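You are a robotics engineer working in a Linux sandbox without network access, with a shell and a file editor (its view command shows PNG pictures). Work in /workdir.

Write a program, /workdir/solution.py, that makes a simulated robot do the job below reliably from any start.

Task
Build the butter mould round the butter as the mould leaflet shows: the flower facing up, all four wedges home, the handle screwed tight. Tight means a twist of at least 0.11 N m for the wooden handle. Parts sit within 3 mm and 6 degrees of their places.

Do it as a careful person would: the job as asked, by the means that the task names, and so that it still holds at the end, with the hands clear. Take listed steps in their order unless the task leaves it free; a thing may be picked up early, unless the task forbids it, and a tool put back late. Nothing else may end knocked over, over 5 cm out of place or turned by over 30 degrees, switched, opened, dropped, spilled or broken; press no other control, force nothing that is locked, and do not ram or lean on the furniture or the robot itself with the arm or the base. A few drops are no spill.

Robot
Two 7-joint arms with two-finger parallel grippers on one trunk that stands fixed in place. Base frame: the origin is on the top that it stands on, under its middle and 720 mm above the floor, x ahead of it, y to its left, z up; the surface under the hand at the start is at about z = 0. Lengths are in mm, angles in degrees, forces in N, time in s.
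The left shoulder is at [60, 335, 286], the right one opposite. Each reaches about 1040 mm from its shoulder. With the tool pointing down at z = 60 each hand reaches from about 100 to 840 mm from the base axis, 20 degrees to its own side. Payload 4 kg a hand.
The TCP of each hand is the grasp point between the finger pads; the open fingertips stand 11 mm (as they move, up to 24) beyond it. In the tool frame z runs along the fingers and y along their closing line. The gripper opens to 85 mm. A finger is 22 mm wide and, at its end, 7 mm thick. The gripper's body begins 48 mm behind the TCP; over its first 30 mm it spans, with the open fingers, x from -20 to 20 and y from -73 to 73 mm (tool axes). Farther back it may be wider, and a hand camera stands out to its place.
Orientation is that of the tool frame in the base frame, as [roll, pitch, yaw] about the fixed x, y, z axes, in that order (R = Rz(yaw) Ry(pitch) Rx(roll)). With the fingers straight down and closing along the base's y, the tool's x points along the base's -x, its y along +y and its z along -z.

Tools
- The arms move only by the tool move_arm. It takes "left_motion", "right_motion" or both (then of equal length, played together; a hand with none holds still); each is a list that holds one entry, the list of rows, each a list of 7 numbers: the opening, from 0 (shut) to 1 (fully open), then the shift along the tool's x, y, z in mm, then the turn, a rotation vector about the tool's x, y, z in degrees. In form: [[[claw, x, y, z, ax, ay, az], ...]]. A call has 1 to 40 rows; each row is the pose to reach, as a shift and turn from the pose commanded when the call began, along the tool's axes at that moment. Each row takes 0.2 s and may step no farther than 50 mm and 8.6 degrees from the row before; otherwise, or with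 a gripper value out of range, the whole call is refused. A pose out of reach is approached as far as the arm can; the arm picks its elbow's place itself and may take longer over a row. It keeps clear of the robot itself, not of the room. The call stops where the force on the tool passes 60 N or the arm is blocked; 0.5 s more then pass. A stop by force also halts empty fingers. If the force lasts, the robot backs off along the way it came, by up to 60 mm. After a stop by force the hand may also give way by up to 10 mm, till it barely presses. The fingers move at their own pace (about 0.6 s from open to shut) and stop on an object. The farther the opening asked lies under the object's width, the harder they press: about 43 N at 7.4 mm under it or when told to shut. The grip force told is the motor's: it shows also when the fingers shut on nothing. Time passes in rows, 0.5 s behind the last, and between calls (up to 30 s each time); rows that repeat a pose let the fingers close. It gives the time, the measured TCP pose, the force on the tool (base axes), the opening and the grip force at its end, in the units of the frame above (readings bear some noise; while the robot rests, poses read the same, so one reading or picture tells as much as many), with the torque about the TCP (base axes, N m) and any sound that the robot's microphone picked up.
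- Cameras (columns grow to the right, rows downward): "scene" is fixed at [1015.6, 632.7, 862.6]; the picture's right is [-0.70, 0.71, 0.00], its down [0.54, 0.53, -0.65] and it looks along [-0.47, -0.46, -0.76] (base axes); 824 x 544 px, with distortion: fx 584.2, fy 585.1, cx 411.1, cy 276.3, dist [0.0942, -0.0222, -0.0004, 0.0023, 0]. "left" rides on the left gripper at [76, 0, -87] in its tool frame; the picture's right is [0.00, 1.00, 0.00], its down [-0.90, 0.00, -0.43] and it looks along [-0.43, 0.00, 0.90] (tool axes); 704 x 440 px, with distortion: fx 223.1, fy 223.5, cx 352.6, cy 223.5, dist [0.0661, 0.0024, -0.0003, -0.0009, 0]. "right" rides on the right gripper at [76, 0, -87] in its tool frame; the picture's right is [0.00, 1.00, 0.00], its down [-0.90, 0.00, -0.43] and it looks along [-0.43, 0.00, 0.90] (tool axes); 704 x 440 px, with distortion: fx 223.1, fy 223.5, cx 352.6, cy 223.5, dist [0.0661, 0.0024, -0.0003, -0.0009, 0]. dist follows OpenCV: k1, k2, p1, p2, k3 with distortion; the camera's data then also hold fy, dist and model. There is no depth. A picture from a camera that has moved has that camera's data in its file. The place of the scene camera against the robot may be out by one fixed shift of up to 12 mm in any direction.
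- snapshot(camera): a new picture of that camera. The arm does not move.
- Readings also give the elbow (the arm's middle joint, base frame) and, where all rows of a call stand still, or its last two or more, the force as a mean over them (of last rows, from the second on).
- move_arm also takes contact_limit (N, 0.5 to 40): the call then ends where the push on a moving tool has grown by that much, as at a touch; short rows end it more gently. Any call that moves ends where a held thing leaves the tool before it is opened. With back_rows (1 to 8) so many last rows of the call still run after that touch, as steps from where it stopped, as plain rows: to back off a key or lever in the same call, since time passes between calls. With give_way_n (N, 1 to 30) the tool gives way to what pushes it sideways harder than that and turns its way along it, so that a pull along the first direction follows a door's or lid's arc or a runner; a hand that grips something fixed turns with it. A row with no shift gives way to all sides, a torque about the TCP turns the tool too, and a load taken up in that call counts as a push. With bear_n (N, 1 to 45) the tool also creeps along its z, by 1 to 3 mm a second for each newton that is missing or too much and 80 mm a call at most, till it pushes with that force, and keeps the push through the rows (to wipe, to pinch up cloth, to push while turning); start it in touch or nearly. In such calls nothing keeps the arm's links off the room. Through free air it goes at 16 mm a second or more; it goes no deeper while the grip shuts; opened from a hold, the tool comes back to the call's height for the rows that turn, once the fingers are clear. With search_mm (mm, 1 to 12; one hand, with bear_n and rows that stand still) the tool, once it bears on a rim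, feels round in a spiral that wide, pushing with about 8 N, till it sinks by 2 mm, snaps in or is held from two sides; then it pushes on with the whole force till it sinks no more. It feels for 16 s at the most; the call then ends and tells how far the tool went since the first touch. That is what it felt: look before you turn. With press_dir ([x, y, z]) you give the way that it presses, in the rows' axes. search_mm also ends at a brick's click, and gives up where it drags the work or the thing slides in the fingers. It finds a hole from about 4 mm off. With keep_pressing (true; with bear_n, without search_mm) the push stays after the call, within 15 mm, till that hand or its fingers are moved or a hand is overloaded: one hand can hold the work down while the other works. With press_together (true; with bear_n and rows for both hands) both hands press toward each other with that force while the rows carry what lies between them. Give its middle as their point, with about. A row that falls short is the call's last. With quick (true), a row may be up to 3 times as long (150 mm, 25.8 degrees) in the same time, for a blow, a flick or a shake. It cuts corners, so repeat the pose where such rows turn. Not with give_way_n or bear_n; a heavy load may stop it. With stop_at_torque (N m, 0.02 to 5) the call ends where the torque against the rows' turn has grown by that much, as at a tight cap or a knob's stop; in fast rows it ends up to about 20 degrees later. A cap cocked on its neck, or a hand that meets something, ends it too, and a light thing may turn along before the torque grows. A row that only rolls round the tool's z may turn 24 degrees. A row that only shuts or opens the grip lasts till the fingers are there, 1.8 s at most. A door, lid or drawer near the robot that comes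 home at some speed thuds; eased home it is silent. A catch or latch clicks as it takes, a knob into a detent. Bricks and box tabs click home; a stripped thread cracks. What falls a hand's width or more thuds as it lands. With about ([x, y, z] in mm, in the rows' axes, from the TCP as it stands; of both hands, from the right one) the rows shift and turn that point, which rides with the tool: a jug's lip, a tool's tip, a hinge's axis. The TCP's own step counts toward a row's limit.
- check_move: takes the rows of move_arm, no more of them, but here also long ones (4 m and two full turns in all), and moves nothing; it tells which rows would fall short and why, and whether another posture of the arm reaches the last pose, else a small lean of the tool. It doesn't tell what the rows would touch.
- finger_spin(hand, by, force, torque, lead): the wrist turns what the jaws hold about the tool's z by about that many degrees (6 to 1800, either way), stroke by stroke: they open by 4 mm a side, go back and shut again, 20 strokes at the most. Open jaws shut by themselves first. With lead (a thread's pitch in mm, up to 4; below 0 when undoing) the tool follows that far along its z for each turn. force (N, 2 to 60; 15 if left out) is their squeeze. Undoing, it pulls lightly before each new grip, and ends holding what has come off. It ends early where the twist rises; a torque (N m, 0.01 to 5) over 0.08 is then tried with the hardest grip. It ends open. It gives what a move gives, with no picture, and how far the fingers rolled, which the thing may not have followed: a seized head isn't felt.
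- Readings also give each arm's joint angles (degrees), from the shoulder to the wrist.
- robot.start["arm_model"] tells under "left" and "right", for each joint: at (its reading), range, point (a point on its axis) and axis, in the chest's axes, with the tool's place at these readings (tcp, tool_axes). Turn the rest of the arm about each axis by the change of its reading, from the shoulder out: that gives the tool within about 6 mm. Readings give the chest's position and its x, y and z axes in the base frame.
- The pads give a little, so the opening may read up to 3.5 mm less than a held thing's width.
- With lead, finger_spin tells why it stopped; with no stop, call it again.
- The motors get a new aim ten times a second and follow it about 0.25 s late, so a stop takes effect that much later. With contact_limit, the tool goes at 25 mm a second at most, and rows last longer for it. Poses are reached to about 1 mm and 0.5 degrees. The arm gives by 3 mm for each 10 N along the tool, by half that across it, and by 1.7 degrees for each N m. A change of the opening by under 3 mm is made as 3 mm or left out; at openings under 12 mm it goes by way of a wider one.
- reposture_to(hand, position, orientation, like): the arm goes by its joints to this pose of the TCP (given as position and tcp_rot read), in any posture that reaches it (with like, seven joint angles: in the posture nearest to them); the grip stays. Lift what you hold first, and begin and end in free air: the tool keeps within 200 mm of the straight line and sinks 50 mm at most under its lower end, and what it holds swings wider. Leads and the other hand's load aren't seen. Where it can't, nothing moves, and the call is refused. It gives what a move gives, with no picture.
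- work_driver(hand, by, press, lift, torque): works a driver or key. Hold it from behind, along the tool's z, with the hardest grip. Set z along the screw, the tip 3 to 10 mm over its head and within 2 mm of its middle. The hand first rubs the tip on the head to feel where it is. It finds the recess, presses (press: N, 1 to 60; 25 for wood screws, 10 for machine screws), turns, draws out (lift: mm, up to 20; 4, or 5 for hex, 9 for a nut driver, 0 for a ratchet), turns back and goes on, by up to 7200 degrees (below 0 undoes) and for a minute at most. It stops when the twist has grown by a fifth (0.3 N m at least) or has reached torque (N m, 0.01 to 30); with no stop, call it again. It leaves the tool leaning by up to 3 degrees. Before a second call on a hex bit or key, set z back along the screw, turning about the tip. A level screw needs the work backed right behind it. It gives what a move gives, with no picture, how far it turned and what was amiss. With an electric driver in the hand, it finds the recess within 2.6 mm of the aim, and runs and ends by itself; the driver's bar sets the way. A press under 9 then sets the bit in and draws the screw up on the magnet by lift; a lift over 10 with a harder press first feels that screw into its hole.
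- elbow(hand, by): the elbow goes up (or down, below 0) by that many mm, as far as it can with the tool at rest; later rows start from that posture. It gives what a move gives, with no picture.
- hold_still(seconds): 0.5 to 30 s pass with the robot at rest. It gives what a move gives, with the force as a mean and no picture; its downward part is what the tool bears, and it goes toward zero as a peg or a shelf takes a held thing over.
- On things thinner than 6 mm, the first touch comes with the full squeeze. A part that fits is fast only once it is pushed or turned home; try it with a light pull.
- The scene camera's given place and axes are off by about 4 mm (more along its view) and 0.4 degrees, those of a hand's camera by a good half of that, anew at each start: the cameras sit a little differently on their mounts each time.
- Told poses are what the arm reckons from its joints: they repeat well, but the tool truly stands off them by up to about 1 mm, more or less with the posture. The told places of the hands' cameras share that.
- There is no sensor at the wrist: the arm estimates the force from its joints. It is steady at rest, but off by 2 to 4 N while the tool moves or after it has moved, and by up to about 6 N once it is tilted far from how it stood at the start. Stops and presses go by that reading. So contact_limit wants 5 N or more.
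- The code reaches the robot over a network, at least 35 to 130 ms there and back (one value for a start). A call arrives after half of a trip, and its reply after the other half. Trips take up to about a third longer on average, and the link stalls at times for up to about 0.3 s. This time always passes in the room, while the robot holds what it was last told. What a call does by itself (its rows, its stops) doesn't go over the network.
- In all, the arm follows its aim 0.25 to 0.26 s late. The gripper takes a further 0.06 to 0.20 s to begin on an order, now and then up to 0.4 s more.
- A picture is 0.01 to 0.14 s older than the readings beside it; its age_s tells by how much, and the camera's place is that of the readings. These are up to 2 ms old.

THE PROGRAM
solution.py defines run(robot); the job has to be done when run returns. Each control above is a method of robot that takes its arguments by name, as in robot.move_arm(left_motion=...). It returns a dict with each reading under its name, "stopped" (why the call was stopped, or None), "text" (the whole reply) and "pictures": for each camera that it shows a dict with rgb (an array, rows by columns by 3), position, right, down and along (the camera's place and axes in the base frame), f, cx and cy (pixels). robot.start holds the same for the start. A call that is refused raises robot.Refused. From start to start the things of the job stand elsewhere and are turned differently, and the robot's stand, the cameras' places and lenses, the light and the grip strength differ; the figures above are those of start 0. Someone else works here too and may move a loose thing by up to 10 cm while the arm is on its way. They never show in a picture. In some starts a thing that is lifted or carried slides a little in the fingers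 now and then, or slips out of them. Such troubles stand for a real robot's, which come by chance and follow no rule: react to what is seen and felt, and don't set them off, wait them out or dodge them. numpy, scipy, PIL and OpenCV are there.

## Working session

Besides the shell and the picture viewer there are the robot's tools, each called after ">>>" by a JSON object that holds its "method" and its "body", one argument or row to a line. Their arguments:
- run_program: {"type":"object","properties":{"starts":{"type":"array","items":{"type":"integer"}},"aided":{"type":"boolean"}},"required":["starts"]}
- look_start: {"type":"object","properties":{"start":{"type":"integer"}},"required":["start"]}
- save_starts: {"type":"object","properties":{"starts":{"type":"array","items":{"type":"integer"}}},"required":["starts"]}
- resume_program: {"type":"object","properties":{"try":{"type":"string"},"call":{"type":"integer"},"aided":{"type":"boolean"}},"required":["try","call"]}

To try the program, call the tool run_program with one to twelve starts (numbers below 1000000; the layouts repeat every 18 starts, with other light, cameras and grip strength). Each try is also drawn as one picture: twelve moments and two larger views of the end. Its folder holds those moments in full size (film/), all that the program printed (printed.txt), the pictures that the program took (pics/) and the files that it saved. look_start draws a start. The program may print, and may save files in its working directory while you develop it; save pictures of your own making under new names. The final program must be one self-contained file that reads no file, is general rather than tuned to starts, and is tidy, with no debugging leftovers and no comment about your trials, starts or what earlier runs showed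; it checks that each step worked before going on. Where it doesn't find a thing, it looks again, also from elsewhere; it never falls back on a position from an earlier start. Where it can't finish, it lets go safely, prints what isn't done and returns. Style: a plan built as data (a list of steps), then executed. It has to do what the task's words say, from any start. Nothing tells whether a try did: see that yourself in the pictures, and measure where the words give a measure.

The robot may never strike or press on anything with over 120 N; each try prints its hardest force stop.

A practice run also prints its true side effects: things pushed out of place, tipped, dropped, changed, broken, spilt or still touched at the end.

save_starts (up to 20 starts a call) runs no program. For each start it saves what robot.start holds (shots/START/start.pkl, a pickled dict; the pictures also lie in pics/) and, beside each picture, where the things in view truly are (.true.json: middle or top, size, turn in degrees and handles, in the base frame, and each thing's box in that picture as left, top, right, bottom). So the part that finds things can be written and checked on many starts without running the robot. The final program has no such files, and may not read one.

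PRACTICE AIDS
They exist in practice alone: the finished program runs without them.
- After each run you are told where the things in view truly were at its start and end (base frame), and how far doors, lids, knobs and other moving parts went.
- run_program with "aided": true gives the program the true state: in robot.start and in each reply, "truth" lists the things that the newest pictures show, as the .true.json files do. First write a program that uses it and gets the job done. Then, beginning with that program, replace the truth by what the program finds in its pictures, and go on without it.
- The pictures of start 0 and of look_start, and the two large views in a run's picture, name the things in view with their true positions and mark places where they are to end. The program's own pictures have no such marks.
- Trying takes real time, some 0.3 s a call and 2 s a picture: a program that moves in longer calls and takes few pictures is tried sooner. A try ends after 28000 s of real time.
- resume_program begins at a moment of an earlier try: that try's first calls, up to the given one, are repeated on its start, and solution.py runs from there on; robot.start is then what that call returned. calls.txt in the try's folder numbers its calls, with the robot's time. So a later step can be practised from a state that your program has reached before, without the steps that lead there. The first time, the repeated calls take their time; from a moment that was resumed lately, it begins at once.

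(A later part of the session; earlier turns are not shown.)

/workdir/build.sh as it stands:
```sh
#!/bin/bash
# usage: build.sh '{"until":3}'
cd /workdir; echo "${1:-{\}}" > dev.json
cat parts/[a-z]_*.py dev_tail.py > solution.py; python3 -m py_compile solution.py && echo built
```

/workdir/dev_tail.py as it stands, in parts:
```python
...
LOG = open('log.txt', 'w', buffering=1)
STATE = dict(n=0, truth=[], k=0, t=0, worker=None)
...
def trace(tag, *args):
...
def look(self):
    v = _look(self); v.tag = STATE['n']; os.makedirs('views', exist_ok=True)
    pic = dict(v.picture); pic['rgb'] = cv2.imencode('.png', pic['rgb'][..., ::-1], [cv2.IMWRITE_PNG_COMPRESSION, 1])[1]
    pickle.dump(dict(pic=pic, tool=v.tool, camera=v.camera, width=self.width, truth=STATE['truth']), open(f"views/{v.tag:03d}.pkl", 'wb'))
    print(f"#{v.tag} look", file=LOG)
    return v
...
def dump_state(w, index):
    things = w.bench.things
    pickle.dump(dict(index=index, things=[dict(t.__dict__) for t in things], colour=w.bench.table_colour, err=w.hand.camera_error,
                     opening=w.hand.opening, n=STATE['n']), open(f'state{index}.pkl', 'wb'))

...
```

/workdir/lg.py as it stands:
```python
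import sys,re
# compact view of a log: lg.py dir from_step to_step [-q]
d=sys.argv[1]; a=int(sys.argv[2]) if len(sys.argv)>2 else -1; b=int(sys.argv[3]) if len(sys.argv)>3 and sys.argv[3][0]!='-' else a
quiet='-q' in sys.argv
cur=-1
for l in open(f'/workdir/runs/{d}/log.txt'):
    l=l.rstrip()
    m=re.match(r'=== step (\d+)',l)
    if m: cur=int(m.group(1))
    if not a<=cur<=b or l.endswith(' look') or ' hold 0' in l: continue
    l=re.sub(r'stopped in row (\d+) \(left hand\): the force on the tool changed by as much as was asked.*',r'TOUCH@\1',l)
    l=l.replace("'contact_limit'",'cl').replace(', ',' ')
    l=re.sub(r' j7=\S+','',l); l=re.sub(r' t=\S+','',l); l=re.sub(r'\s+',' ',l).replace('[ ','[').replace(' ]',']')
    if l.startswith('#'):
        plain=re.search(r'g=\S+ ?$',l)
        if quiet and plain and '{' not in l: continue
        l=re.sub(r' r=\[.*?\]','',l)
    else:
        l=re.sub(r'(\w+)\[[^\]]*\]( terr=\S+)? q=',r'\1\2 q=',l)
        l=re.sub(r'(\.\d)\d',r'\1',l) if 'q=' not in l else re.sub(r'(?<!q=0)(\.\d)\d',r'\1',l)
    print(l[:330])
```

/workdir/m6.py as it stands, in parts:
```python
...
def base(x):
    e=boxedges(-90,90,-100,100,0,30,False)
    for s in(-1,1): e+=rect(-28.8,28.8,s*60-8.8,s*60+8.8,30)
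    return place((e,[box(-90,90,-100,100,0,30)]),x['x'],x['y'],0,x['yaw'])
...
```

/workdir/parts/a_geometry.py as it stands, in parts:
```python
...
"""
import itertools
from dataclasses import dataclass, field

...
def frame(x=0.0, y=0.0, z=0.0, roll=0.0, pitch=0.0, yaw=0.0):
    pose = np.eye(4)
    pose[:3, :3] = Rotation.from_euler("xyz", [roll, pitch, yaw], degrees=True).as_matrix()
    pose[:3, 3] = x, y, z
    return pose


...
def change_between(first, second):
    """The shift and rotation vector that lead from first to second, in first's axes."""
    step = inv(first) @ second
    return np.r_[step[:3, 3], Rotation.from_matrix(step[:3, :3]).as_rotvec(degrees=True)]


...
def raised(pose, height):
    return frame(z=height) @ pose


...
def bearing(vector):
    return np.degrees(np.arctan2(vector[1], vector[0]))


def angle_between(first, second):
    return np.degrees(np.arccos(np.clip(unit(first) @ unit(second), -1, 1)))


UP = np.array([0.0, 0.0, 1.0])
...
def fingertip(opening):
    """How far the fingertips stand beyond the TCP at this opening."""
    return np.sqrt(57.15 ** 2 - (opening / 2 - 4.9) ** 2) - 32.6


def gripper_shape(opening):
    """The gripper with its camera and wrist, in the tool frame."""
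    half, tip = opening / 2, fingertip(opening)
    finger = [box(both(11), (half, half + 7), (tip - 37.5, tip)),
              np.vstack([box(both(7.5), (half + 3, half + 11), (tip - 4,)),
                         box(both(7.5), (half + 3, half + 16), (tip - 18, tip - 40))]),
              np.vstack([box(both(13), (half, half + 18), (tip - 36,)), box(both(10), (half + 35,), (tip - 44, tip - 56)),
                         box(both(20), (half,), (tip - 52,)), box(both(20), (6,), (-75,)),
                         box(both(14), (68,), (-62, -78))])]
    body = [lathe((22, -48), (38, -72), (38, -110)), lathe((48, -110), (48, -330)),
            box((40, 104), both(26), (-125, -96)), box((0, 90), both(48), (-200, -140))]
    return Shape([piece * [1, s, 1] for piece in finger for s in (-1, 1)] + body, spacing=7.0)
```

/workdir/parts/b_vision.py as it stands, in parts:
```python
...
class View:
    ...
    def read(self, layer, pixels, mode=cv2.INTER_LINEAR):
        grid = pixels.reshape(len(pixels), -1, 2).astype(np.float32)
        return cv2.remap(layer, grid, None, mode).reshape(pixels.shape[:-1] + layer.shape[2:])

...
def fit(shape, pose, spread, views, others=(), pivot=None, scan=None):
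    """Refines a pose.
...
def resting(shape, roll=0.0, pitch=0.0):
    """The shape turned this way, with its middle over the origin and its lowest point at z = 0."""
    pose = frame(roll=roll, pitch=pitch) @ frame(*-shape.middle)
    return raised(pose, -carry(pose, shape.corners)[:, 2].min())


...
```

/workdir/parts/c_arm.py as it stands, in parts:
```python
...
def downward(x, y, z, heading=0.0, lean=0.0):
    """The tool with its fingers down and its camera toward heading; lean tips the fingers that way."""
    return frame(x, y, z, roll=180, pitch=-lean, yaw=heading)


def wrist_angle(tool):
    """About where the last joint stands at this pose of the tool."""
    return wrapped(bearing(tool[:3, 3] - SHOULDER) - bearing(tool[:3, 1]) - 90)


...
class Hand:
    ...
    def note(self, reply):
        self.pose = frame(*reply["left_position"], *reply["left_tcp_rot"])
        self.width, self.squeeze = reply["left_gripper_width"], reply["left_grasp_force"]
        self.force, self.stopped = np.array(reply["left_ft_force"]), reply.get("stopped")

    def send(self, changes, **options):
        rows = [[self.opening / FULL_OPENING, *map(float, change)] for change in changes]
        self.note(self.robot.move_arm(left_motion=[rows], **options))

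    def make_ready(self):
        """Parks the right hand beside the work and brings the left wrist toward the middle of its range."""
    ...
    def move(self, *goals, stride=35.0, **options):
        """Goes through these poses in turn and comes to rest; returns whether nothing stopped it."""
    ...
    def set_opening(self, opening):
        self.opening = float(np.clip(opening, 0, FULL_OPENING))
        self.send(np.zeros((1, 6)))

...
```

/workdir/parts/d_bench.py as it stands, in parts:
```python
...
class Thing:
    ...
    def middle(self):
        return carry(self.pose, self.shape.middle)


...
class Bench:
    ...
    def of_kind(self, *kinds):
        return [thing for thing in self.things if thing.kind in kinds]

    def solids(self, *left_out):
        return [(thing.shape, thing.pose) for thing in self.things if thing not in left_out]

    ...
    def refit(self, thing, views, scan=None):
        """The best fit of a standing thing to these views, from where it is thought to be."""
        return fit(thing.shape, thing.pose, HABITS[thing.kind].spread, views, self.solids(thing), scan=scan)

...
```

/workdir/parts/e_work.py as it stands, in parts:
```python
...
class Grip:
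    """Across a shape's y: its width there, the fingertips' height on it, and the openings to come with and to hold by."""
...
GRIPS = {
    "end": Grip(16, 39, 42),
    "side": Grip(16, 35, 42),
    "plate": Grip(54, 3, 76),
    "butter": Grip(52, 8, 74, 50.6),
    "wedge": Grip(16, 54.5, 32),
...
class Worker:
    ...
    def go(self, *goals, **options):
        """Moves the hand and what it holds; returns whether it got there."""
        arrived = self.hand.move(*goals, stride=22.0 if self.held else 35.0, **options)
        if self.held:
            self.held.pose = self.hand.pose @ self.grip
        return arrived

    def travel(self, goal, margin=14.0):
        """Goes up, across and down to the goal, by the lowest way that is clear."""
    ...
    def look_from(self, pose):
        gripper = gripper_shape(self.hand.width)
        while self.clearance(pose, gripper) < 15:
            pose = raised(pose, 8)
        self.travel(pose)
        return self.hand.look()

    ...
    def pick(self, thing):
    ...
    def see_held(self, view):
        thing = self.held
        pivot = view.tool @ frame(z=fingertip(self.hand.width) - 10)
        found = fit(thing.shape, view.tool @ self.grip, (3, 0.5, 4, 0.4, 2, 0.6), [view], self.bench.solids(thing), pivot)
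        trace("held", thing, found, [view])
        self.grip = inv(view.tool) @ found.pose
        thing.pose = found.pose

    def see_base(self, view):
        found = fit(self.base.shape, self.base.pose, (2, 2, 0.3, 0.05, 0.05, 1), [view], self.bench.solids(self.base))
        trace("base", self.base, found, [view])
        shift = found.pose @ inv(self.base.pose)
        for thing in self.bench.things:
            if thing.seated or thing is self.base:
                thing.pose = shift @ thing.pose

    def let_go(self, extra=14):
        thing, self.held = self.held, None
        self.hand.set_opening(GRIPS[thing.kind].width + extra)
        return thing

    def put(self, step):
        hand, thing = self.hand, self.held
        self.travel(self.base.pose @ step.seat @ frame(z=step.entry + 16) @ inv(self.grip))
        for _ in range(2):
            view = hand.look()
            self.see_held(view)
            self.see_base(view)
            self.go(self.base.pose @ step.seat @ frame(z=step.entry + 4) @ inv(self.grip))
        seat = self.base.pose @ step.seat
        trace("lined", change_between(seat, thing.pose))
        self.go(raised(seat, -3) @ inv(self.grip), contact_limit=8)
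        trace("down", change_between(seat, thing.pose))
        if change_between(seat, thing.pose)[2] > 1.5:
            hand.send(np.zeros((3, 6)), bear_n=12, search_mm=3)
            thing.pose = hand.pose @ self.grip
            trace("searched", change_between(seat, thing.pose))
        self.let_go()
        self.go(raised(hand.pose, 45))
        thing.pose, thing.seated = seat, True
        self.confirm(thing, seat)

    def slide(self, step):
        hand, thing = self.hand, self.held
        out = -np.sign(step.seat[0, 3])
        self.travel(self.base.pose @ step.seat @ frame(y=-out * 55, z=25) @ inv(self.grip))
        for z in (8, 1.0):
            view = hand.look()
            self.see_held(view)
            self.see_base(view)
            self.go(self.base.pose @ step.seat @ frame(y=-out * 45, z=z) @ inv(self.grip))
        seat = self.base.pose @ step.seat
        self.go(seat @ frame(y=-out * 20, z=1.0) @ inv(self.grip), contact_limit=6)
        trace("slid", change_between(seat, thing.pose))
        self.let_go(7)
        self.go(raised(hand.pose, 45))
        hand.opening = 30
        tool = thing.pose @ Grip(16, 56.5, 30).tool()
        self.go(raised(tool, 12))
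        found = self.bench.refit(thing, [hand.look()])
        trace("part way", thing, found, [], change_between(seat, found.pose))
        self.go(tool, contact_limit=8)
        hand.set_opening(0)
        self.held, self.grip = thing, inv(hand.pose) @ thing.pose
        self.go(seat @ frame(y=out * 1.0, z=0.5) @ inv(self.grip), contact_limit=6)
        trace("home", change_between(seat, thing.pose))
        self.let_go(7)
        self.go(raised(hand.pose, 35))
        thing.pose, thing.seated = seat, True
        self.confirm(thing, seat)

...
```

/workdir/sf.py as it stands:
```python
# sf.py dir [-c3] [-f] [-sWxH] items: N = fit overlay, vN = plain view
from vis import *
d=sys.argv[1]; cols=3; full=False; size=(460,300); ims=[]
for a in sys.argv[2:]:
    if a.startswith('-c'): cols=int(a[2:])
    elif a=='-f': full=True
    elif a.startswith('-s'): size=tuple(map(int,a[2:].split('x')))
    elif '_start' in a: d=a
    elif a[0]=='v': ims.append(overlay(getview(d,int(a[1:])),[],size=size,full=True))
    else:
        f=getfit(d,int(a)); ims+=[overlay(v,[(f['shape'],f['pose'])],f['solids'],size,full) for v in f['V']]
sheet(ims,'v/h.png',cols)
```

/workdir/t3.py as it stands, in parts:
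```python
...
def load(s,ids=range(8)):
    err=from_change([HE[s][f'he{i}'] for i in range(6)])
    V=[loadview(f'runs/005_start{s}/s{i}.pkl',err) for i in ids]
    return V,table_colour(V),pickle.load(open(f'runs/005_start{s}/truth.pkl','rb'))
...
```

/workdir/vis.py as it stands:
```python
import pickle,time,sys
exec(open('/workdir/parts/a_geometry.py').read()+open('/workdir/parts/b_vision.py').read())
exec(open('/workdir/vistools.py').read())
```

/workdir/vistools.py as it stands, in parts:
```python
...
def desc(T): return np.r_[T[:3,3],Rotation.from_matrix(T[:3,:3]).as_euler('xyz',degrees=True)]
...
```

```bash
cd /workdir; cat > x1.py <<'E'
h=w.hand; h.make_ready()
t=[t for t in robot.start['truth'] if t['name']=='cold butter block'][0]
pose=frame(*t['centre'][:2],10,yaw=(t['yaw']+90)%180-90); g=GRIPS['butter']
tool=pose@g.tool(); h.opening=70
h.move(raised(tool,80))
def P(*a): print('   X',*a,file=LOG)
h.move(tool)
R={}
o=50.5
for k in range(6):
    for mode in ('70','57','57 pause','54.5','ramp','62'):
        h.set_opening(57 if mode=='ramp' else float(mode.split()[0]))
        if 'pause' in mode: robot.hold_still(seconds=1.5)
        if mode=='ramp':
            h.opening=o; h.note(robot.move_arm(left_motion=[[[float(x)/85,0,0,0,0,0,0] for x in np.linspace(56,o,6)]]))
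        else: h.set_opening(o)
        R.setdefault(mode,[]).append((h.width,h.squeeze))
for m in R: P(m,R[m])
h.set_opening(66); h.move(raised(tool,50))
E
```

```text
(no output)
```

>>> {"method": "run_program", "body": {
  "starts": [2,3],
  "aided": true
}}

```text
start 2: the program ran to its end; ended at 111 s after 83 calls; force stops 0; side effects: none; picture: runs/010_start2/film.png
truly, at the start (base frame, mm): mould end middle [484.0, -45.0, 46.0], turned 173.0 degrees; mould side middle [603.0, -60.0, 43.0], turned 83.0 degrees; mould end middle [424.0, -38.0, 46.0], turned 173.0 degrees; mould side middle [543.0, -53.0, 43.0], turned 83.0 degrees; locking wedge middle [624.0, 405.0, 47.0], turned 92.0 degrees; locking wedge middle [622.0, 451.0, 47.0], turned 92.0 degrees; locking wedge middle [620.0, 497.0, 47.0], turned 92.0 degrees; locking wedge middle [618.0, 543.0, 47.0], turned 92.0 degrees; flower plate middle [468.0, 369.0, 18.0], turned 156.0 degrees; cold butter block middle [524.0, 470.0, 29.0], turned -178.0 degrees; mould lid middle [521.0, 555.0, 32.0], turned -178.0 degrees; wooden handle middle [702.0, 346.0, 17.0], turned 3.0 degrees; butter board middle [516.0, 470.0, 21.0], turned 92.0 degrees; mould wall board middle [519.0, -49.0, 5.0], turned 83.0 degrees; mould leaflet middle [263.0, 224.0, 133.0], turned 88.0 degrees; mould base middle [500.0, 200.0, 15.0], turned 90.0 degrees
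truly, at the end (base frame, mm): mould end middle [484.0, -45.0, 46.0], turned 173.0 degrees; mould side middle [603.0, -60.0, 43.0], turned 83.0 degrees; mould end middle [424.0, -38.0, 46.0], turned 173.0 degrees; mould side middle [543.0, -53.0, 43.0], turned 83.0 degrees; locking wedge middle [624.0, 405.0, 47.0], turned 92.0 degrees; locking wedge middle [622.0, 451.0, 47.0], turned 92.0 degrees; locking wedge middle [620.0, 497.0, 47.0], turned 92.0 degrees; locking wedge middle [618.0, 543.0, 47.0], turned 92.0 degrees; flower plate middle [468.0, 369.0, 18.0], turned 156.0 degrees; cold butter block middle [524.0, 470.0, 29.0], turned -178.0 degrees; mould lid middle [521.0, 555.0, 32.0], turned -178.0 degrees; wooden handle middle [702.0, 346.0, 17.0], turned 3.0 degrees; butter board middle [516.0, 470.0, 21.0], turned 92.0 degrees; mould base middle [500.0, 200.0, 15.0], turned 90.0 degrees; mould leaflet middle [263.0, 224.0, 133.0], turned 88.0 degrees
cpu 0 calls 83

start 3: the program ran to its end; ended at 108 s after 83 calls; force stops 0; side effects: none; picture: runs/010_start3/film.png
truly, at the start (base frame, mm): mould end middle [480.0, -72.0, 46.0], turned 178.0 degrees; mould side middle [600.0, -77.0, 43.0], turned 88.0 degrees; mould end middle [420.0, -70.0, 46.0], turned 178.0 degrees; mould side middle [540.0, -74.0, 43.0], turned 88.0 degrees; locking wedge middle [611.0, 395.0, 47.0], turned 91.0 degrees; locking wedge middle [610.0, 441.0, 47.0], turned 91.0 degrees; locking wedge middle [609.0, 487.0, 47.0], turned 91.0 degrees; locking wedge middle [608.0, 533.0, 47.0], turned 91.0 degrees; flower plate middle [443.0, 364.0, 18.0], turned -170.0 degrees; cold butter block middle [513.0, 461.0, 29.0], turned -179.0 degrees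; mould lid middle [511.0, 546.0, 32.0], turned -179.0 degrees; wooden handle middle [647.0, 256.0, 17.0], turned 36.0 degrees; mould leaflet middle [255.0, 209.0, 133.0], turned 92.0 degrees; mould wall board middle [515.0, -73.0, 5.0], turned 88.0 degrees; butter board middle [505.0, 461.0, 21.0], turned 91.0 degrees; mould base middle [500.0, 200.0, 15.0], turned 90.0 degrees
truly, at the end (base frame, mm): mould end middle [480.0, -72.0, 46.0], turned 178.0 degrees; mould side middle [600.0, -77.0, 43.0], turned 88.0 degrees; mould end middle [420.0, -70.0, 46.0], turned 178.0 degrees; mould side middle [540.0, -74.0, 43.0], turned 88.0 degrees; locking wedge middle [611.0, 395.0, 47.0], turned 91.0 degrees; locking wedge middle [610.0, 441.0, 47.0], turned 91.0 degrees; locking wedge middle [609.0, 487.0, 47.0], turned 91.0 degrees; locking wedge middle [608.0, 533.0, 47.0], turned 91.0 degrees; flower plate middle [443.0, 364.0, 18.0], turned -170.0 degrees; cold butter block middle [513.0, 461.0, 29.0], turned -179.0 degrees; mould lid middle [511.0, 546.0, 32.0], turned -179.0 degrees; wooden handle middle [647.0, 256.0, 17.0], turned 36.0 degrees; butter board middle [505.0, 461.0, 21.0], turned 91.0 degrees; mould base middle [500.0, 200.0, 15.0], turned 90.0 degrees; mould leaflet middle [255.0, 209.0, 133.0], turned 92.0 degrees
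cpu 0 calls 83
```

```bash
cd /workdir; grep -h -e '  X' -e Error runs/010_start*/log.txt; sed -n 4,30p runs/010_start2/log.txt | sed 's/ p=.*w=/ w=/' | cut -c1-160 | paste - - 
```

```text
   X 70 [(50.8, 1.7), (50.0, 4.1), (51.2, 0.1), (51.2, 0.1), (51.2, 0.1), (51.2, 0.1)]
   X 57 [(49.6, 4.9), (49.2, 21.1), (51.2, 0.0), (51.2, 0.0), (51.2, 0.2), (51.2, 0.0)]
   X 57 pause [(51.2, 1.1), (51.2, 0.1), (51.2, 0.2), (51.2, 0.1), (51.2, 0.1), (51.2, 0.0)]
   X 54.5 [(50.0, 4.3), (51.2, 0.0), (51.2, 0.1), (51.2, 0.1), (51.2, 0.1), (51.2, 0.0)]
   X ramp [(50.4, 2.6), (51.2, 0.2), (51.2, 0.0), (51.2, 0.1), (51.2, 0.0), (51.2, 0.1)]
   X 62 [(50.8, 1.2), (51.2, 0.1), (51.2, 0.0), (51.2, 0.1), (51.2, 0.0), (51.2, 0.0)]
   X 70 [(50.8, 2.2), (50.0, 4.2), (51.2, 1.0), (50.0, 3.9), (50.0, 5.0), (50.0, 4.2)]
   X 57 [(50.8, 1.6), (51.2, 0.9), (50.8, 1.2), (50.5, 6.4), (51.2, 0.8), (51.2, 1.2)]
   X 57 pause [(51.2, 0.8), (50.8, 1.4), (51.2, 1.3), (50.8, 1.5), (50.0, 3.6), (50.0, 3.9)]
   X 54.5 [(50.8, 1.7), (51.2, 1.0), (50.0, 3.3), (49.5, 4.4), (51.2, 1.8), (51.2, 1.2)]
   X ramp [(50.5, 2.4), (50.0, 3.6), (49.5, 4.2), (51.2, 1.6), (50.0, 3.6), (50.0, 3.1)]
   X 62 [(50.8, 1.7), (50.8, 2.2), (51.2, 1.3), (50.0, 4.3), (51.2, 1.0), (52.8, 1.7)]
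#3 t=9.9 move 5  w=70.4 g=0.1 j7=26.2 	#4 t=10.8 move 1  w=70.4 g=0.1 j7=26.2 
#5 t=11.9 move 1  w=50.8 g=1.7 j7=26.2 	#6 t=12.9 move 1  w=56.8 g=0.1 j7=26.2 
#7 t=14.0 move 1  w=49.6 g=4.9 j7=26.2 	#8 t=15.2 move 1  w=57.6 g=0.0 j7=26.2 
#9 t=17.4 hold 0 {'seconds': 1.5} w=57.6 g=0.0 j7=26.2 	#10 t=18.4 move 1  w=51.2 g=1.1 j7=26.2 
#11 t=19.7 move 1  w=55.2 g=0.0 j7=26.2 	#12 t=20.9 move 1  w=50.0 g=4.3 j7=26.2 
#13 t=22.0 move 1  w=56.8 g=0.0 j7=26.2 	#14 t=23.8 move 6  w=50.4 g=2.6 j7=26.2 
#15 t=25.0 move 1  w=62.4 g=0.1 j7=26.2 	#16 t=26.0 move 1  w=50.8 g=1.2 j7=26.2 
#17 t=27.2 move 1  w=70.0 g=0.1 j7=26.2 	#18 t=28.7 move 1  w=50.0 g=4.1 j7=26.2 
#19 t=29.7 move 1  w=56.8 g=0.0 j7=26.2 	#20 t=30.8 move 1  w=49.2 g=21.1 j7=26.2 
#21 t=31.6 move 1  w=57.2 g=0.1 j7=26.2 	#22 t=33.7 hold 0 {'seconds': 1.5} w=57.2 g=0.1 j7=26.2 
#23 t=34.8 move 1  w=51.2 g=0.1 j7=26.2 	#24 t=36.1 move 1  w=55.2 g=0.0 j7=26.2 
#25 t=37.2 move 1  w=51.2 g=0.0 j7=26.2 	#26 t=38.0 move 1  w=57.2 g=0.0 j7=26.2 
#27 t=39.9 move 6  w=51.2 g=0.2 j7=26.2 	#28 t=40.9 move 1  w=62.0 g=0.1 j7=26.2 
#29 t=42.0 move 1  w=51.2 g=0.1 j7=26.2 	
```

```bash
cd /workdir; python3 - <<'E'
p='parts/e_work.py'; s=open(p).read()
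s=s.replace('Grip(52, 8, 74, 50.6)','Grip(52, 8, 74, 49.9)')
a=s.index('        for z in (8, 1.0):'); b=s.index('        trace("slid"')
s=s[:a]+'''        for z in (8, 3):
            view = hand.look()
            self.see_held(view)
            self.see_base(view)
            self.go(self.base.pose @ step.seat @ frame(y=-out * 44, z=z) @ inv(self.grip))
        seat = self.base.pose @ step.seat
        self.go(seat @ frame(y=-out * 44, z=-4) @ inv(self.grip), contact_limit=6)
        trace("touched", change_between(seat, thing.pose))
        thing.pose = raised(thing.pose, -change_between(seat, thing.pose)[2])
        self.grip = inv(hand.pose) @ thing.pose
        self.go(seat @ frame(y=-out * 42, z=0.4) @ inv(self.grip))
        self.go(seat @ frame(y=-out * 20, z=0.4) @ inv(self.grip), contact_limit=6)
'''+s[b:]
s=s.replace("frame(y=out * 1.0, z=0.5)","frame(y=out * 1.0, z=0.3)")
open(p,'w').write(s)
E
./build.sh '{"resume":"/workdir/runs/008_start0/state3.pkl","until":7}'
```

```text
built
```

>>> {"method": "resume_program", "body": {
  "try": "008_start0",
  "call": 87,
  "aided": true
}}

```text
start 0: the program ran to its end; ended at 311 s after 99 calls; force stops 0; side effects: none; picture: runs/011_start0/film.png
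truly, at the start (base frame, mm): mould end middle [483.0, -60.0, 46.0], turned 164.0 degrees; mould side middle [598.0, -92.0, 43.0], turned 74.0 degrees; mould end middle [425.0, -43.0, 46.0], turned 164.0 degrees; mould side middle [541.0, -76.0, 43.0], turned 74.0 degrees; locking wedge middle [609.0, 394.0, 47.0], turned 92.0 degrees; locking wedge middle [607.0, 440.0, 47.0], turned 92.0 degrees; locking wedge middle [605.0, 486.0, 47.0], turned 92.0 degrees; locking wedge middle [604.0, 532.0, 47.0], turned 92.0 degrees; flower plate middle [365.0, 507.0, 16.0], turned -97.0 degrees; cold butter block middle [509.0, 459.0, 29.0], turned -178.0 degrees; mould lid middle [506.0, 544.0, 32.0], turned -178.0 degrees; wooden handle middle [619.0, 345.0, 27.0], turned 100.0 degrees; butter board middle [501.0, 459.0, 21.0], turned 92.0 degrees; mould wall board middle [517.0, -69.0, 5.0], turned 74.0 degrees; mould base middle [500.0, 200.0, 15.0], turned 90.0 degrees; mould leaflet middle [246.0, 214.0, 133.0], turned 90.0 degrees
truly, at the end (base frame, mm): mould end middle [501.0, 140.0, 60.0], turned -90.0 degrees; mould side middle [465.0, 199.0, 63.0], turned 90.0 degrees; mould end middle [501.0, 260.0, 60.0], turned -90.0 degrees; mould side middle [537.0, 200.0, 63.0], turned 90.0 degrees; locking wedge middle [550.0, 260.0, 80.0], turned 89.0 degrees; locking wedge middle [607.0, 440.0, 47.0], turned 92.0 degrees; locking wedge middle [605.0, 486.0, 47.0], turned 92.0 degrees; locking wedge middle [604.0, 532.0, 47.0], turned 92.0 degrees; cold butter block middle [499.0, 199.0, 65.0], turned 90.0 degrees; mould lid middle [506.0, 544.0, 32.0], turned -178.0 degrees; wooden handle middle [619.0, 345.0, 27.0], turned 100.0 degrees; mould base middle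 [500.0, 200.0, 15.0], turned 90.0 degrees; mould leaflet middle [246.0, 214.0, 133.0], turned 90.0 degrees; butter board middle [501.0, 459.0, 21.0], turned 92.0 degrees; mould wall board middle [517.0, -69.0, 5.0], turned 74.0 degrees
cpu 8 calls 186
```

```bash
cd /workdir; d=$(ls runs | tail -1); echo $d; python3 lg.py $d -1 9 -q | grep -v -e 'base:' | cut -c1-150
```

```text
011_start0
=== step 3 butter (resume at call 88)
 inspect: butter terr=0.9 q=0.66 n=169 [508.4 459.3 8.9 0.0 0.0 2.0] fit#1
#94 move 4 {cl: 8} p=[508.5 460.0 37.5] F=[0.4 0.7 -0.3] w=74.0 g=0.1
 held: butter terr=1.7 q=0.66 n=56 [500.9 201.9 109.7 -0.1 -0.5 -90.1] fit#2
 held: butter terr=2.3 q=0.68 n=57 [500.0 200.5 98.7 0.0 -0.6 -90.2] fit#4
 lined: [-0.1 0.6 53.0 0.0 -0.1 -0.1]
#102 move 5 {cl: 8} p=[499.1 199.1 73.8] F=[-0.1 0.0 -0.4] w=50.5 g=2.3
 down: [0.3 -0.9 -2.3 0.0 -0.1 0.3]
 confirm: butter terr=2.0 q=0.70 n=149 [499.0 200.5 45.2 -1.1 -1.4 -89.7] [0.1 -0.9 -0.8 -1.1 -1.4 0.2] fit#6
=== step 4 side (resume at call 108)
 inspect: side terr=0.6 q=0.81 n=278 [541. -75.7 10.4 0.0 0.0 -105.9] fit#7
#114 move 4 {cl: 8} p=[540.5 -75.7 70.0] F=[-0.3 0.2 0.3] w=42.5 g=0.0
 held: side terr=1.3 q=0.80 n=50 [591.4 201.8 53.8 0.4 1.2 -90.2] fit#8
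 held: side terr=1.3 q=0.82 n=51 [579.7 200.7 38.5 -0.0 0.2 -89.7] fit#10
#122 move 2 {cl: 6} p=[580.2 199.8 90.0] F=[-1.6 -0.8 4.0] w=16.0 g=42.9
 touched: [-0.4 44.8 -0.8 0.1 0.6 -0.1]
#124 move 4 {cl: 6} p=[555.3 200.0 90.2] F=[1.5 -1.5 1.9] w=16.0 g=43.3
 slid: [0.1 19.9 0.1 0.1 -0.0 -0.1]
 part way: side terr=0.9 q=0.84 n=87 [555.1 199.9 29.7 0.0 0.0 -90.3] [0.6 19.5 0.0 0.1 -0.0 -0.2]
#129 move 2 {cl: 8} p=[554.7 200.6 109.9] F=[-0.7 -0.3 0.1] w=30.5 g=0.1
#131 move 2 {cl: 6} p=[534.9 200.9 110.4] F=[2.3 -0.5 -0.8] w=16.0 g=42.3
 home: [-0.1 0.5 0.4 0.4 -0.0 0.1]
 confirm: side terr=1.1 q=0.73 n=180 [535.4 200.2 31.1 0.0 0.0 -90.0] [0.3 -0.1 1.3 0.1 -0.0 -0.0] fit#12
=== step 5 side (resume at call 137)
 inspect: side terr=0.6 q=0.74 n=277 [598.8 -92.1 10.3 0.0 0.0 -105.8] fit#13
#143 move 4 {cl: 8} p=[598.6 -92.1 69.8] F=[0.1 0.3 -0.1] w=42.0 g=0.0
 held: side terr=1.0 q=0.73 n=50 [407.2 200.0 52.8 -0.1 -0.1 -89.8] fit#14
 held: side terr=0.9 q=0.78 n=47 [420.8 202.4 39.4 0.1 2.5 -90.1] fit#16
#151 move 2 {cl: 6} p=[420.0 199.9 90.1] F=[-1.7 0.8 1.3] w=16.0 g=42.9 TOUCH@2
 touched: [0.0 -43.8 0.9 0. 0.1 -0.1]
#153 move 2 {cl: 6} p=[443.5 200.6 90.4] F=[-1.0 -0.1 -1.4] w=16.0 g=42.4
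 slid: [-0.5 -20.2 0.3 0.1 0.0 0.1]
 part way: side terr=1.0 q=0.79 n=88 [444.6 199.8 29.8 0.0 0.1 -89.7] [0.4 -19.6 0.2 0.1 0.0 0.2]
#158 move 2 {cl: 8} p=[443.5 200.8 111.0] F=[-0.9 0.2 -0.7] w=30.5 g=0.1
#160 move 2 {cl: 6} p=[464.4 200.4 110.7] F=[-3.3 0.1 -0.3] w=16.0 g=42.7
 home: [-0.1 0.4 0.0 -0.1 0.0 0.1]
 confirm: side terr=1.7 q=0.84 n=221 [464.7 200.3 29.3 -0.2 0.2 -90.0] [0.0 0.4 -0.2 -0.1 0.1 0.0] fit#18
=== step 6 wedge (resume at call 166)
 inspect: wedge terr=0.9 q=0.70 n=97 [608.3 394.7 12.1 0. -0.0 0.6] fit#19
#172 move 2 {cl: 8} p=[608.0 394.7 91.6] F=[-0.9 -0.8 -0.4] w=32.0 g=0.0
 held: wedge terr=0.4 q=0.76 n=53 [550.1 260.2 87.9 -0.3 0.0 0.1] fit#20
 held: wedge terr=1.9 q=0.77 n=57 [549.9 260.7 79.0 -0.2 0.2 0.0] fit#22
 lined: [-0.2 -0.7 33.6 -0.3 0.1 0.0]
#180 move 4 {cl: 8} p=[549.8 259.7 123.9] F=[0.3 0.1 3.3] w=16.0 g=42.5
 down: [1.2 -0.0 -0.7 0.0 -0.1 -0.2]
 confirm: wedge terr=1.0 q=0.73 n=86 [550.8 260.7 43.4 -0.0 -1.0 2.2] [1.3 0.1 -1.0 -0.1 -1.1 2.2] fit#24
=== end (resume at call 186)
```

```bash
cd /workdir; python3 - <<'E'
p='parts/a_geometry.py'; s=open(p).read()
s=s.replace("import itertools\n","import functools\nimport itertools\n").replace("def gripper_shape(opening):","@functools.cache\ndef gripper_shape(opening):")
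open(p,'w').write(s)
p='parts/e_work.py'; s=open(p).read()
s=s.replace('''        self.let_go()
        self.go(raised(hand.pose, 45))
''','''        if thing.kind in ("wedge", "lid"):
            for force in (10, 25) if thing.kind == "wedge" else (5,):
                hand.send(np.zeros((6, 6)), bear_n=force)
                trace("pressed", change_between(seat, hand.pose @ self.grip))
            if step.seat[1, 3] < 0:
                self.go(raised(hand.pose, 4), contact_limit=6)
                self.go(raised(hand.pose, -6), contact_limit=10)
        self.let_go()
        self.go(raised(hand.pose, 45))
''')
open(p,'w').write(s)
E
cat > x2.py <<'E'
h=w.hand; t,=w.bench.of_kind('handle')
def canon(t):
    z=t.pose[:3,2]; t.pose=frame(*t.pose[:3,3],pitch=angle_between(z,UP),yaw=bearing(z))
def gr(tilt,flip): return frame(z=34,pitch=tilt)@downward(0,0,fingertip(36)-9,180*flip)
h.opening=58
V=[w.look_from(downward(*t.middle[:2],110,a)@frame(-40)) for a in (90,0,-90)]
f=w.bench.refit(t,V,(4,4,4,0,0,6)); trace('h',t,f,V); t.pose=f.pose; canon(t)
tool=min((t.pose@gr(-90,k) for k in (0,1)),key=lambda p:abs(wrist_angle(p)))
w.travel(raised(tool,60)); h.look(); w.go(tool,contact_limit=8); h.set_opening(0); w.held=t; w.grip=inv(h.pose)@t.pose
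w.go(raised(h.pose,20))
lay=frame(500,480,10,yaw=90)@resting(t.shape,0,86)
w.travel(raised(lay,15)@inv(w.grip)); w.see_held(h.look())
w.go(raised(lay,-3)@inv(w.grip),contact_limit=6); w.let_go(20); w.go(raised(h.pose,50))
V=[w.look_from(downward(*t.middle[:2],90,a)@frame(-40)) for a in (0,-90)]
f=w.bench.refit(t,V,(4,4,0,0,0,6)); trace('h',t,f,V); t.pose=f.pose; canon(t)
tool=t.pose@gr(-38,1); print(desc(tool),file=LOG)
w.travel(tool@frame(z=-45)); V=[h.look()]; f=w.bench.refit(t,V); trace('h',t,f,V)
w.go(tool,contact_limit=8); h.set_opening(0); w.held=t; w.grip=inv(h.pose)@t.pose
w.go(raised(h.pose,25))
stand=frame(500,480,10,yaw=90)
w.travel(raised(stand,15)@inv(w.grip)); w.see_held(h.look())
w.go(raised(stand,5)@inv(w.grip)); w.go(raised(stand,-4)@inv(w.grip),contact_limit=6); w.let_go(24); w.go(h.pose@frame(z=-45)); t.pose=frame(*t.pose[:2,3],10)
w.pick(t)
lid,=w.bench.of_kind('lid')
w.travel(lid.pose@frame(z=43+16,yaw=90)@inv(w.grip))
for z in (6,3):
    v=h.look(); w.see_held(v); f=fit(lid.shape,lid.pose,(1,1,1,.3,.3,1),[v],w.bench.solids(lid)); trace('lid',lid,f,[v]); lid.pose=f.pose
    w.go(lid.pose@frame(z=43+z,yaw=90)@inv(w.grip))
w.go(lid.pose@frame(z=28,yaw=90)@inv(w.grip),contact_limit=6); trace('on stud',change_between(lid.pose,t.pose))
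h.look()
h.note(robot.hold_still(seconds=0.5)); dump_state(w,20); print('=== resume at',STATE['n'],file=LOG)
for k in range(2):
    h.note(robot.finger_spin(hand='left',by=360,lead=2,torque=0.15)); v=h.look()
    print([x['centre'] for x in STATE['truth'] if 'handle' in x['name']],file=LOG)
E
./build.sh '{"resume":"/workdir/runs/011_start0/state7.pkl","extra":"/workdir/x2.py"}'; tail -3 runs/011_start0/calls.txt
```

```text
built
184 309.2 s move_arm
185 309.4 s snapshot
186 310.8 s hold_still
```

>>> {"method": "resume_program", "body": {
  "try": "011_start0",
  "call": 186,
  "aided": true
}}

```text
start 0: the program ran to its end; ended at 593 s after 144 calls; force stops 0; side effects: none; picture: runs/012_start0/film.png
truly, at the start (base frame, mm): mould end middle [483.0, -60.0, 46.0], turned 164.0 degrees; mould side middle [598.0, -92.0, 43.0], turned 74.0 degrees; mould end middle [425.0, -43.0, 46.0], turned 164.0 degrees; mould side middle [541.0, -76.0, 43.0], turned 74.0 degrees; locking wedge middle [609.0, 394.0, 47.0], turned 92.0 degrees; locking wedge middle [607.0, 440.0, 47.0], turned 92.0 degrees; locking wedge middle [605.0, 486.0, 47.0], turned 92.0 degrees; locking wedge middle [604.0, 532.0, 47.0], turned 92.0 degrees; flower plate middle [365.0, 507.0, 16.0], turned -97.0 degrees; cold butter block middle [509.0, 459.0, 29.0], turned -178.0 degrees; mould lid middle [506.0, 544.0, 32.0], turned -178.0 degrees; wooden handle middle [619.0, 345.0, 27.0], turned 100.0 degrees; butter board middle [501.0, 459.0, 21.0], turned 92.0 degrees; mould wall board middle [517.0, -69.0, 5.0], turned 74.0 degrees; mould base middle [500.0, 200.0, 15.0], turned 90.0 degrees; mould leaflet middle [246.0, 214.0, 133.0], turned 90.0 degrees
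truly, at the end (base frame, mm): mould end middle [500.0, 140.0, 60.0], turned -91.0 degrees; mould side middle [463.0, 201.0, 63.0], turned 90.0 degrees; mould end middle [501.0, 260.0, 60.0], turned -91.0 degrees; mould side middle [537.0, 200.0, 63.0], turned 90.0 degrees; locking wedge middle [552.0, 259.0, 80.0], turned 89.0 degrees; locking wedge middle [551.0, 139.0, 80.0], turned 90.0 degrees; locking wedge middle [450.0, 261.0, 80.0], turned 89.0 degrees; locking wedge middle [449.0, 141.0, 80.0], turned 90.0 degrees; mould lid middle [500.0, 201.0, 105.0], turned 88.0 degrees; wooden handle middle [500.0, 201.0, 142.0], turned -99.0 degrees; mould base middle [500.0, 200.0, 15.0], turned 90.0 degrees; mould leaflet middle [246.0, 214.0, 133.0], turned 90.0 degrees; mould wall board middle [517.0, -69.0, 5.0], turned 74.0 degrees; butter board middle [484.0, 492.0, 21.0], turned 98.0 degrees
cpu 11 calls 330
```

```bash
cd /workdir; d=$(ls runs | tail -1); echo $d; python3 lg.py $d -1 19 -q | grep -v -e 'base:' | cut -c1-260
```

```text
012_start0
=== step 7 wedge (resume at call 187)
 inspect: wedge terr=0.5 q=0.68 n=95 [607.4 440.5 12.2 0.0 -0.0 3.3] fit#1
#193 move 4 {cl: 8} p=[607.1 440.6 91.4] F=[-0.3 0.0 0.1] w=32.8 g=0.1
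 held: wedge terr=0.7 q=0.76 n=53 [547.7 140.4 90.1 -0.3 1. -0.2] fit#2
 held: wedge terr=0.7 q=0.67 n=52 [549.3 141.5 78.8 0.1 -0.1 0.1] fit#4
 lined: [0.5 -0.0 33.8 0.0 -0.2 0.1]
#201 move 4 {cl: 8} p=[550.5 140.0 123.3] F=[0.9 0.2 4.4] w=16.0 g=42.8
 down: [0.8 -0.1 -0.3 -0.0 -0.2 -0.1]
#202 move 6 {'bear_n': 10} p=[551.7 140.2 122.7] F=[-0.3 1.0 11.1] w=16.0 g=43.1
 pressed: [1.9 -0.0 -0.9 -0.1 -0.1 -0.1]
#203 move 6 {'bear_n': 25} p=[555.0 139.7 121.3] F=[-0.2 2.2 24.1] w=16.0 g=42.8
 pressed: [6.2 -0.6 -2.3 -0.2 -0.8 -0.1]
#204 move 2 {cl: 6} p=[554.4 139.7 121.3] F=[1.8 1.4 18.5] w=16.0 g=42.9
#205 move 2 {cl: 10} p=[555.9 139.5 120.9] F=[0.9 1.3 25.9] w=16.0 g=43.1
 confirm: wedge terr=1.9 q=0.74 n=97 [550.9 140.6 43.7 0.0 -0.7 3.5] [1.4 -0.3 -0.5 0.0 -0.8 3.6] fit#6
=== step 8 wedge (resume at call 211)
 inspect: wedge terr=0.3 q=0.67 n=98 [605.5 486.6 12.2 -0.0 0.0 3.2] fit#7
#217 move 4 {cl: 8} p=[605.8 485.7 91.3] F=[-0.5 -0.8 0.1] w=32.8 g=0.1
 held: wedge terr=0.9 q=0.71 n=52 [449.9 259.4 89.0 -0.0 -1.5 0.4] fit#8
 held: wedge terr=2.2 q=0.71 n=46 [448.4 261.2 77.4 -0.0 0.4 -0.1] fit#10
 lined: [-0.4 0.3 34. 0.2 0.0 -0.1]
#225 move 4 {cl: 8} p=[453.3 259.6 124.4] F=[-2.4 -1.0 3.9] w=16.0 g=43.2
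 down: [-0.2 -0.0 -1.7 0.2 0.0 -0.1]
#226 move 6 {'bear_n': 10} p=[453.0 259.3 124.0] F=[-4.0 0.3 10.3] w=16.0 g=42.7
 pressed: [-0.5 -0.3 -2.1 0.2 0.0 -0.0]
#227 move 6 {'bear_n': 25} p=[453.0 259.5 123.9] F=[-7.9 0.0 25.4] w=16.0 g=43.1
 pressed: [-0.6 -0.4 -2.2 0.0 0.1 -0.1]
 confirm: wedge terr=2.2 q=0.70 n=67 [451.2 260.0 43.8 -0.1 -0.3 -1.2] [1.3 -0.6 -0.4 -0.1 -0.4 -1.2] fit#12
=== step 9 wedge (resume at call 233)
 inspect: wedge terr=1.0 q=0.67 n=94 [603.7 532.6 11.8 0.0 0.0 4.9] fit#13
#239 move 4 {cl: 8} p=[603.9 532.3 91.0] F=[-0.8 -1.1 0.0] w=32.8 g=0.0
 held: wedge terr=0.8 q=0.83 n=43 [446.2 141.4 88.8 0.5 1.5 -0.2] fit#14
 held: wedge terr=0.9 q=0.77 n=49 [449.2 141.0 79.2 -0.2 1.0 0.2] fit#16
 lined: [0.4 -0.3 33.8 0.0 -0.0 -0.1]
#247 move 4 {cl: 8} p=[449.2 139.8 123.3] F=[-3.4 0.1 5.9] w=16.0 g=43.1
 down: [0.0 -0.4 0.0 0.0 0.0 -0.1]
#248 move 6 {'bear_n': 10} p=[449.0 139.4 123.1] F=[-4.4 1.1 10.4] w=16.0 g=42.6
 pressed: [0.0 -0.7 -0.1 0.1 -0.1 -0.1]
#249 move 6 {'bear_n': 25} p=[449.1 139.0 122.8] F=[-7.8 1.4 22.6] w=16.0 g=43.2
 pressed: [0.4 -1.1 -0.4 0.1 -0.3 -0.2]
#250 move 2 {cl: 6} p=[449.2 139.2 122.9] F=[-5.6 0.6 14.7] w=16.0 g=42.9
#251 move 2 {cl: 10} p=[449.0 139.2 123.5] F=[-1.9 0.3 3.2] w=16.0 g=42.9 TOUCH@2
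 confirm: wedge terr=2.2 q=0.77 n=56 [450.6 139.8 44.5 0.0 -0.0 -0.9] [0.6 -0.9 0.2 0.0 -0.1 -0.8] fit#18
=== step 10 lid (resume at call 257)
 inspect: lid terr=1.0 q=0.76 n=227 [506.0 544.7 10.9 -0.0 0.0 1.9] fit#19
#263 move 4 {cl: 8} p=[505.6 544.3 50.4] F=[-1.0 0.4 -0.1] w=49.5 g=0.0
 held: lid terr=0.6 q=0.71 n=100 [498.8 201.0 111.3 0.2 0.0 -90.0] fit#20
 held: lid terr=1.3 q=0.67 n=100 [500.2 200.3 99.2 0.3 0.0 -90.0] fit#22
 lined: [0.0 -0.3 14.9 -0.2 -0.0 -0.0]
#271 move 2 {cl: 8} p=[501.4 200.3 123.0] F=[-1.3 -1.2 5.7] w=26.0 g=42.8
 down: [0.3 1.2 -0.6 0.0 -0.0 0.0]
#272 move 6 {'bear_n': 5} p=[501.1 200.7 123.1] F=[-1.0 -1.4 4.8] w=26.0 g=42.6
 pressed: [0.0 1.0 -0.5 0.1 -0.1 0.0]
 confirm: lid terr=1.1 q=0.81 n=223 [501.2 200.6 85.0 0.0 -0.1 -90.1] [-0.1 1.0 0.9 0.1 -0.1 -0.1] fit#24
=== end (resume at call 278)
 h: handle terr=1.5 q=0.66 n=181 [592.7 351.2 24.5 -30.0 86.5 -42.0] fit#25
#288 move 4 {cl: 8} p=[626.3 344.1 40.8] F=[0.1 -0.7 -0.8] w=57.5 g=0.1
 held: handle terr=1.1 q=0.73 n=55 [501.8 452.9 40.5 -0.1 81.2 91.5] fit#26
#293 move 2 {cl: 6} p=[499.9 490.0 41.3] F=[-1.9 0.0 0.0] w=35.2 g=43.4 TOUCH@2
 h: handle terr=1.0 q=0.61 n=139 [500.1 454.7 26.1 -23.6 86.1 67.6] fit#27
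[499.1 499.1 37.5 180. -48.4 -88.6]
 h: handle terr=1.1 q=0.78 n=65 [500.0 454.1 22.0 -5.1 83.8 86.5] fit#28
#302 move 4 {cl: 8} p=[499.0 499.4 37.3] F=[-4.3 -0.1 0.5] w=55.5 g=0.0
 held: handle terr=1.0 q=0.60 n=59 [500.8 482.5 24.4 -0.2 -1.4 89.9] fit#29
#308 move 2 {cl: 6} p=[499.6 469.7 56.7] F=[1.9 0.4 -0.6] w=35.5 g=42.2 TOUCH@2
 inspect: handle terr=1.0 q=0.71 n=75 [498.5 479.6 10.2 0.1 0.8 0.5] fit#30
#316 move 4 {cl: 8} p=[498.8 479.5 55.2] F=[-0.3 -0.1 0.5] w=60.5 g=0.1
 held: handle terr=0.5 q=0.72 n=52 [500.2 200.3 144.4 -0.7 0.5 0.0] fit#31
 lid: lid terr=1.1 q=0.81 n=88 [500.3 200.9 83.8 -0.1 -0.0 -90.2] fit#32
 held: handle terr=0.9 q=0.76 n=52 [500.4 201.6 133.3 0.2 0.6 -0.4] fit#33
 lid: lid terr=1.2 q=0.80 n=81 [500.2 200.7 83.9 -0.2 -0.0 -90.1] fit#34
#324 move 2 {cl: 6} p=[499.8 200.2 165.5] F=[-2.5 0.3 0.1] w=35.5 g=42.9 TOUCH@2
 on stud: [-0.2 0.3 36.3 0.4 0.1 90.2]
=== resume at 326
#327 fing 0 {'hand': 'left' 'by': 360 'lead': 2 'torque': 0.15} p=[499.4 200.5 164.6] F=[-0.9 0.3 0.1] w=51.5 g=0.1 fingers rolled: 360.0 strokes: 3
[[500.0 200.0 144.0]]
#329 fing 0 {'hand': 'left' 'by': 360 'lead': 2 'torque': 0.15} p=[498.2 200.6 165.1] F=[-0.6 -0.7 -0.9] w=51.5 g=0.1 fingers rolled: 360.0 strokes: 3
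[[500.0 201.0 142.0]]
```

```bash
cd /workdir; python3 sf.py 012_start0 -c3 -s470x294 v296 v299 v301 v306 v312 v325; grep -n '^#\(29[3-9]\|30[0-9]\|31[01]\) .*move' runs/012_start0/log.txt | cut -c1-150
```

```text
153:#293 t=481.8 move 2 {'contact_limit': 6} p=[499.9, 490.0, 41.3] r=[179.9, 0.0, 88.0] F=[-1.9, 0.0, 0.0] w=35.2 g=43.4 j7=-65.7 stopped in row 2 (l
154:#294 t=483.0 move 1  p=[499.9, 490.0, 41.3] r=[179.9, 0.0, 88.0] F=[-1.7, -0.1, -0.3] w=55.5 g=0.1 j7=-65.7 
155:#295 t=484.4 move 4  p=[499.9, 489.6, 91.6] r=[179.9, 0.0, 88.0] F=[-1.3, 0.1, -1.5] w=55.5 g=0.0 j7=-65.8 
156:#296 t=488.4 move 16  p=[460.3, 479.6, 90.0] r=[-179.7, 0.0, 0.2] F=[0.2, 0.3, 0.2] w=55.5 g=0.1 j7=2.9 
158:#298 t=492.8 move 17  p=[500.7, 519.5, 89.3] r=[-179.8, -0.2, -90.2] F=[-0.2, 1.1, -0.4] w=55.5 g=0.1 j7=80.8 
162:#300 t=495.9 move 11  p=[498.2, 533.0, 67.8] r=[180.0, -48.3, -88.6] F=[-4.3, -0.2, 1.3] w=55.5 g=0.1 j7=112.6 
165:#302 t=498.9 move 4 {'contact_limit': 8} p=[499.0, 499.4, 37.3] r=[179.5, -48.6, -88.1] F=[-4.3, -0.1, 0.5] w=55.5 g=0.0 j7=110.8 
166:#303 t=500.4 move 1  p=[499.0, 499.6, 37.6] r=[179.5, -48.6, -88.1] F=[-4.5, -0.3, 0.8] w=35.5 g=42.4 j7=110.8 
167:#304 t=502.6 move 4  p=[498.8, 499.5, 62.7] r=[179.5, -48.6, -88.1] F=[-3.6, -0.7, -0.6] w=35.5 g=42.4 j7=109.7 
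168:#305 t=506.5 move 16  p=[500.6, 471.2, 70.7] r=[-179.6, 38.2, -89.5] F=[1.1, 0.6, -0.7] w=35.5 g=42.7 j7=31.5 
171:#307 t=507.9 move 2  p=[499.8, 469.7, 61.8] r=[179.9, 36.4, -89.8] F=[1.4, 0.3, -1.5] w=35.5 g=42.6 j7=32.3 
172:#308 t=509.1 move 2 {'contact_limit': 6} p=[499.6, 469.7, 56.7] r=[179.9, 36.7, -89.7] F=[1.9, 0.4, -0.6] w=35.5 g=42.2 j7=31.4 stopped in row 2 (
173:#309 t=510.2 move 1  p=[499.6, 469.6, 56.6] r=[179.9, 36.7, -89.7] F=[2.1, 0.2, -0.6] w=60.5 g=0.0 j7=31.4 
174:#310 t=512.4 move 4  p=[499.2, 443.0, 91.7] r=[179.9, 36.8, -89.6] F=[1.2, 0.7, -0.4] w=60.5 g=0.0 j7=34.3 
175:#311 t=517.4 move 21  p=[450.3, 445.2, 130.5] r=[179.8, 0.3, 0.0] F=[-0.8, -0.2, -1.0] w=60.5 g=0.0 j7=4.7 Traceback (most recent call last):
  File "/workdir/sf.py", line 9, in <module>
    elif a[0]=='v': ims.append(overlay(getview(d,int(a[1:])),[],size=size,full=True))
                                       ~~~~~~~^^^^^^^^^^^^^^
  File "<string>", line 29, in getview
FileNotFoundError: [Errno 2] No such file or directory: '/workdir/runs/012_start0/views/296.pkl'
```

```bash
cd /workdir; python3 sf.py 012_start0 -c3 -s470x294 v284 v292 v301 v306 v312 v325; python3 - <<'E'
import pickle,glob
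for f in sorted(glob.glob('/workdir/runs/012_start0/views/*'))[-17:]:
    v=pickle.load(open(f,'rb')); print(f[-7:-4],[(t['centre'],t['yaw']) for t in v['truth'] if t['name']=='butter board'],end='; ')
E
```

```text
277 [([501.0, 459.0, 21.0], 92.0)]; 281 [([501.0, 459.0, 21.0], 92.0)]; 283 [([501.0, 459.0, 21.0], 92.0)]; 285 [([501.0, 459.0, 21.0], 92.0)]; 287 [([501.0, 459.0, 21.0], 92.0)]; 292 [([484.0, 492.0, 21.0], 98.0)]; 297 [([484.0, 492.0, 21.0], 98.0)]; 299 [([484.0, 492.0, 21.0], 98.0)]; 301 [([484.0, 492.0, 21.0], 98.0)]; 306 [([484.0, 492.0, 21.0], 98.0)]; 312 [([484.0, 492.0, 21.0], 98.0)]; 314 [([484.0, 492.0, 21.0], 98.0)]; 320 [([484.0, 492.0, 21.0], 98.0)]; 322 [([484.0, 492.0, 21.0], 98.0)]; 325 [([484.0, 492.0, 21.0], 98.0)]; 328 [([484.0, 492.0, 21.0], 98.0)]; 330 [([484.0, 492.0, 21.0], 98.0)]; Traceback (most recent call last):
  File "/workdir/sf.py", line 9, in <module>
    elif a[0]=='v': ims.append(overlay(getview(d,int(a[1:])),[],size=size,full=True))
                                       ~~~~~~~^^^^^^^^^^^^^^
  File "<string>", line 29, in getview
FileNotFoundError: [Errno 2] No such file or directory: '/workdir/runs/012_start0/views/284.pkl'
```

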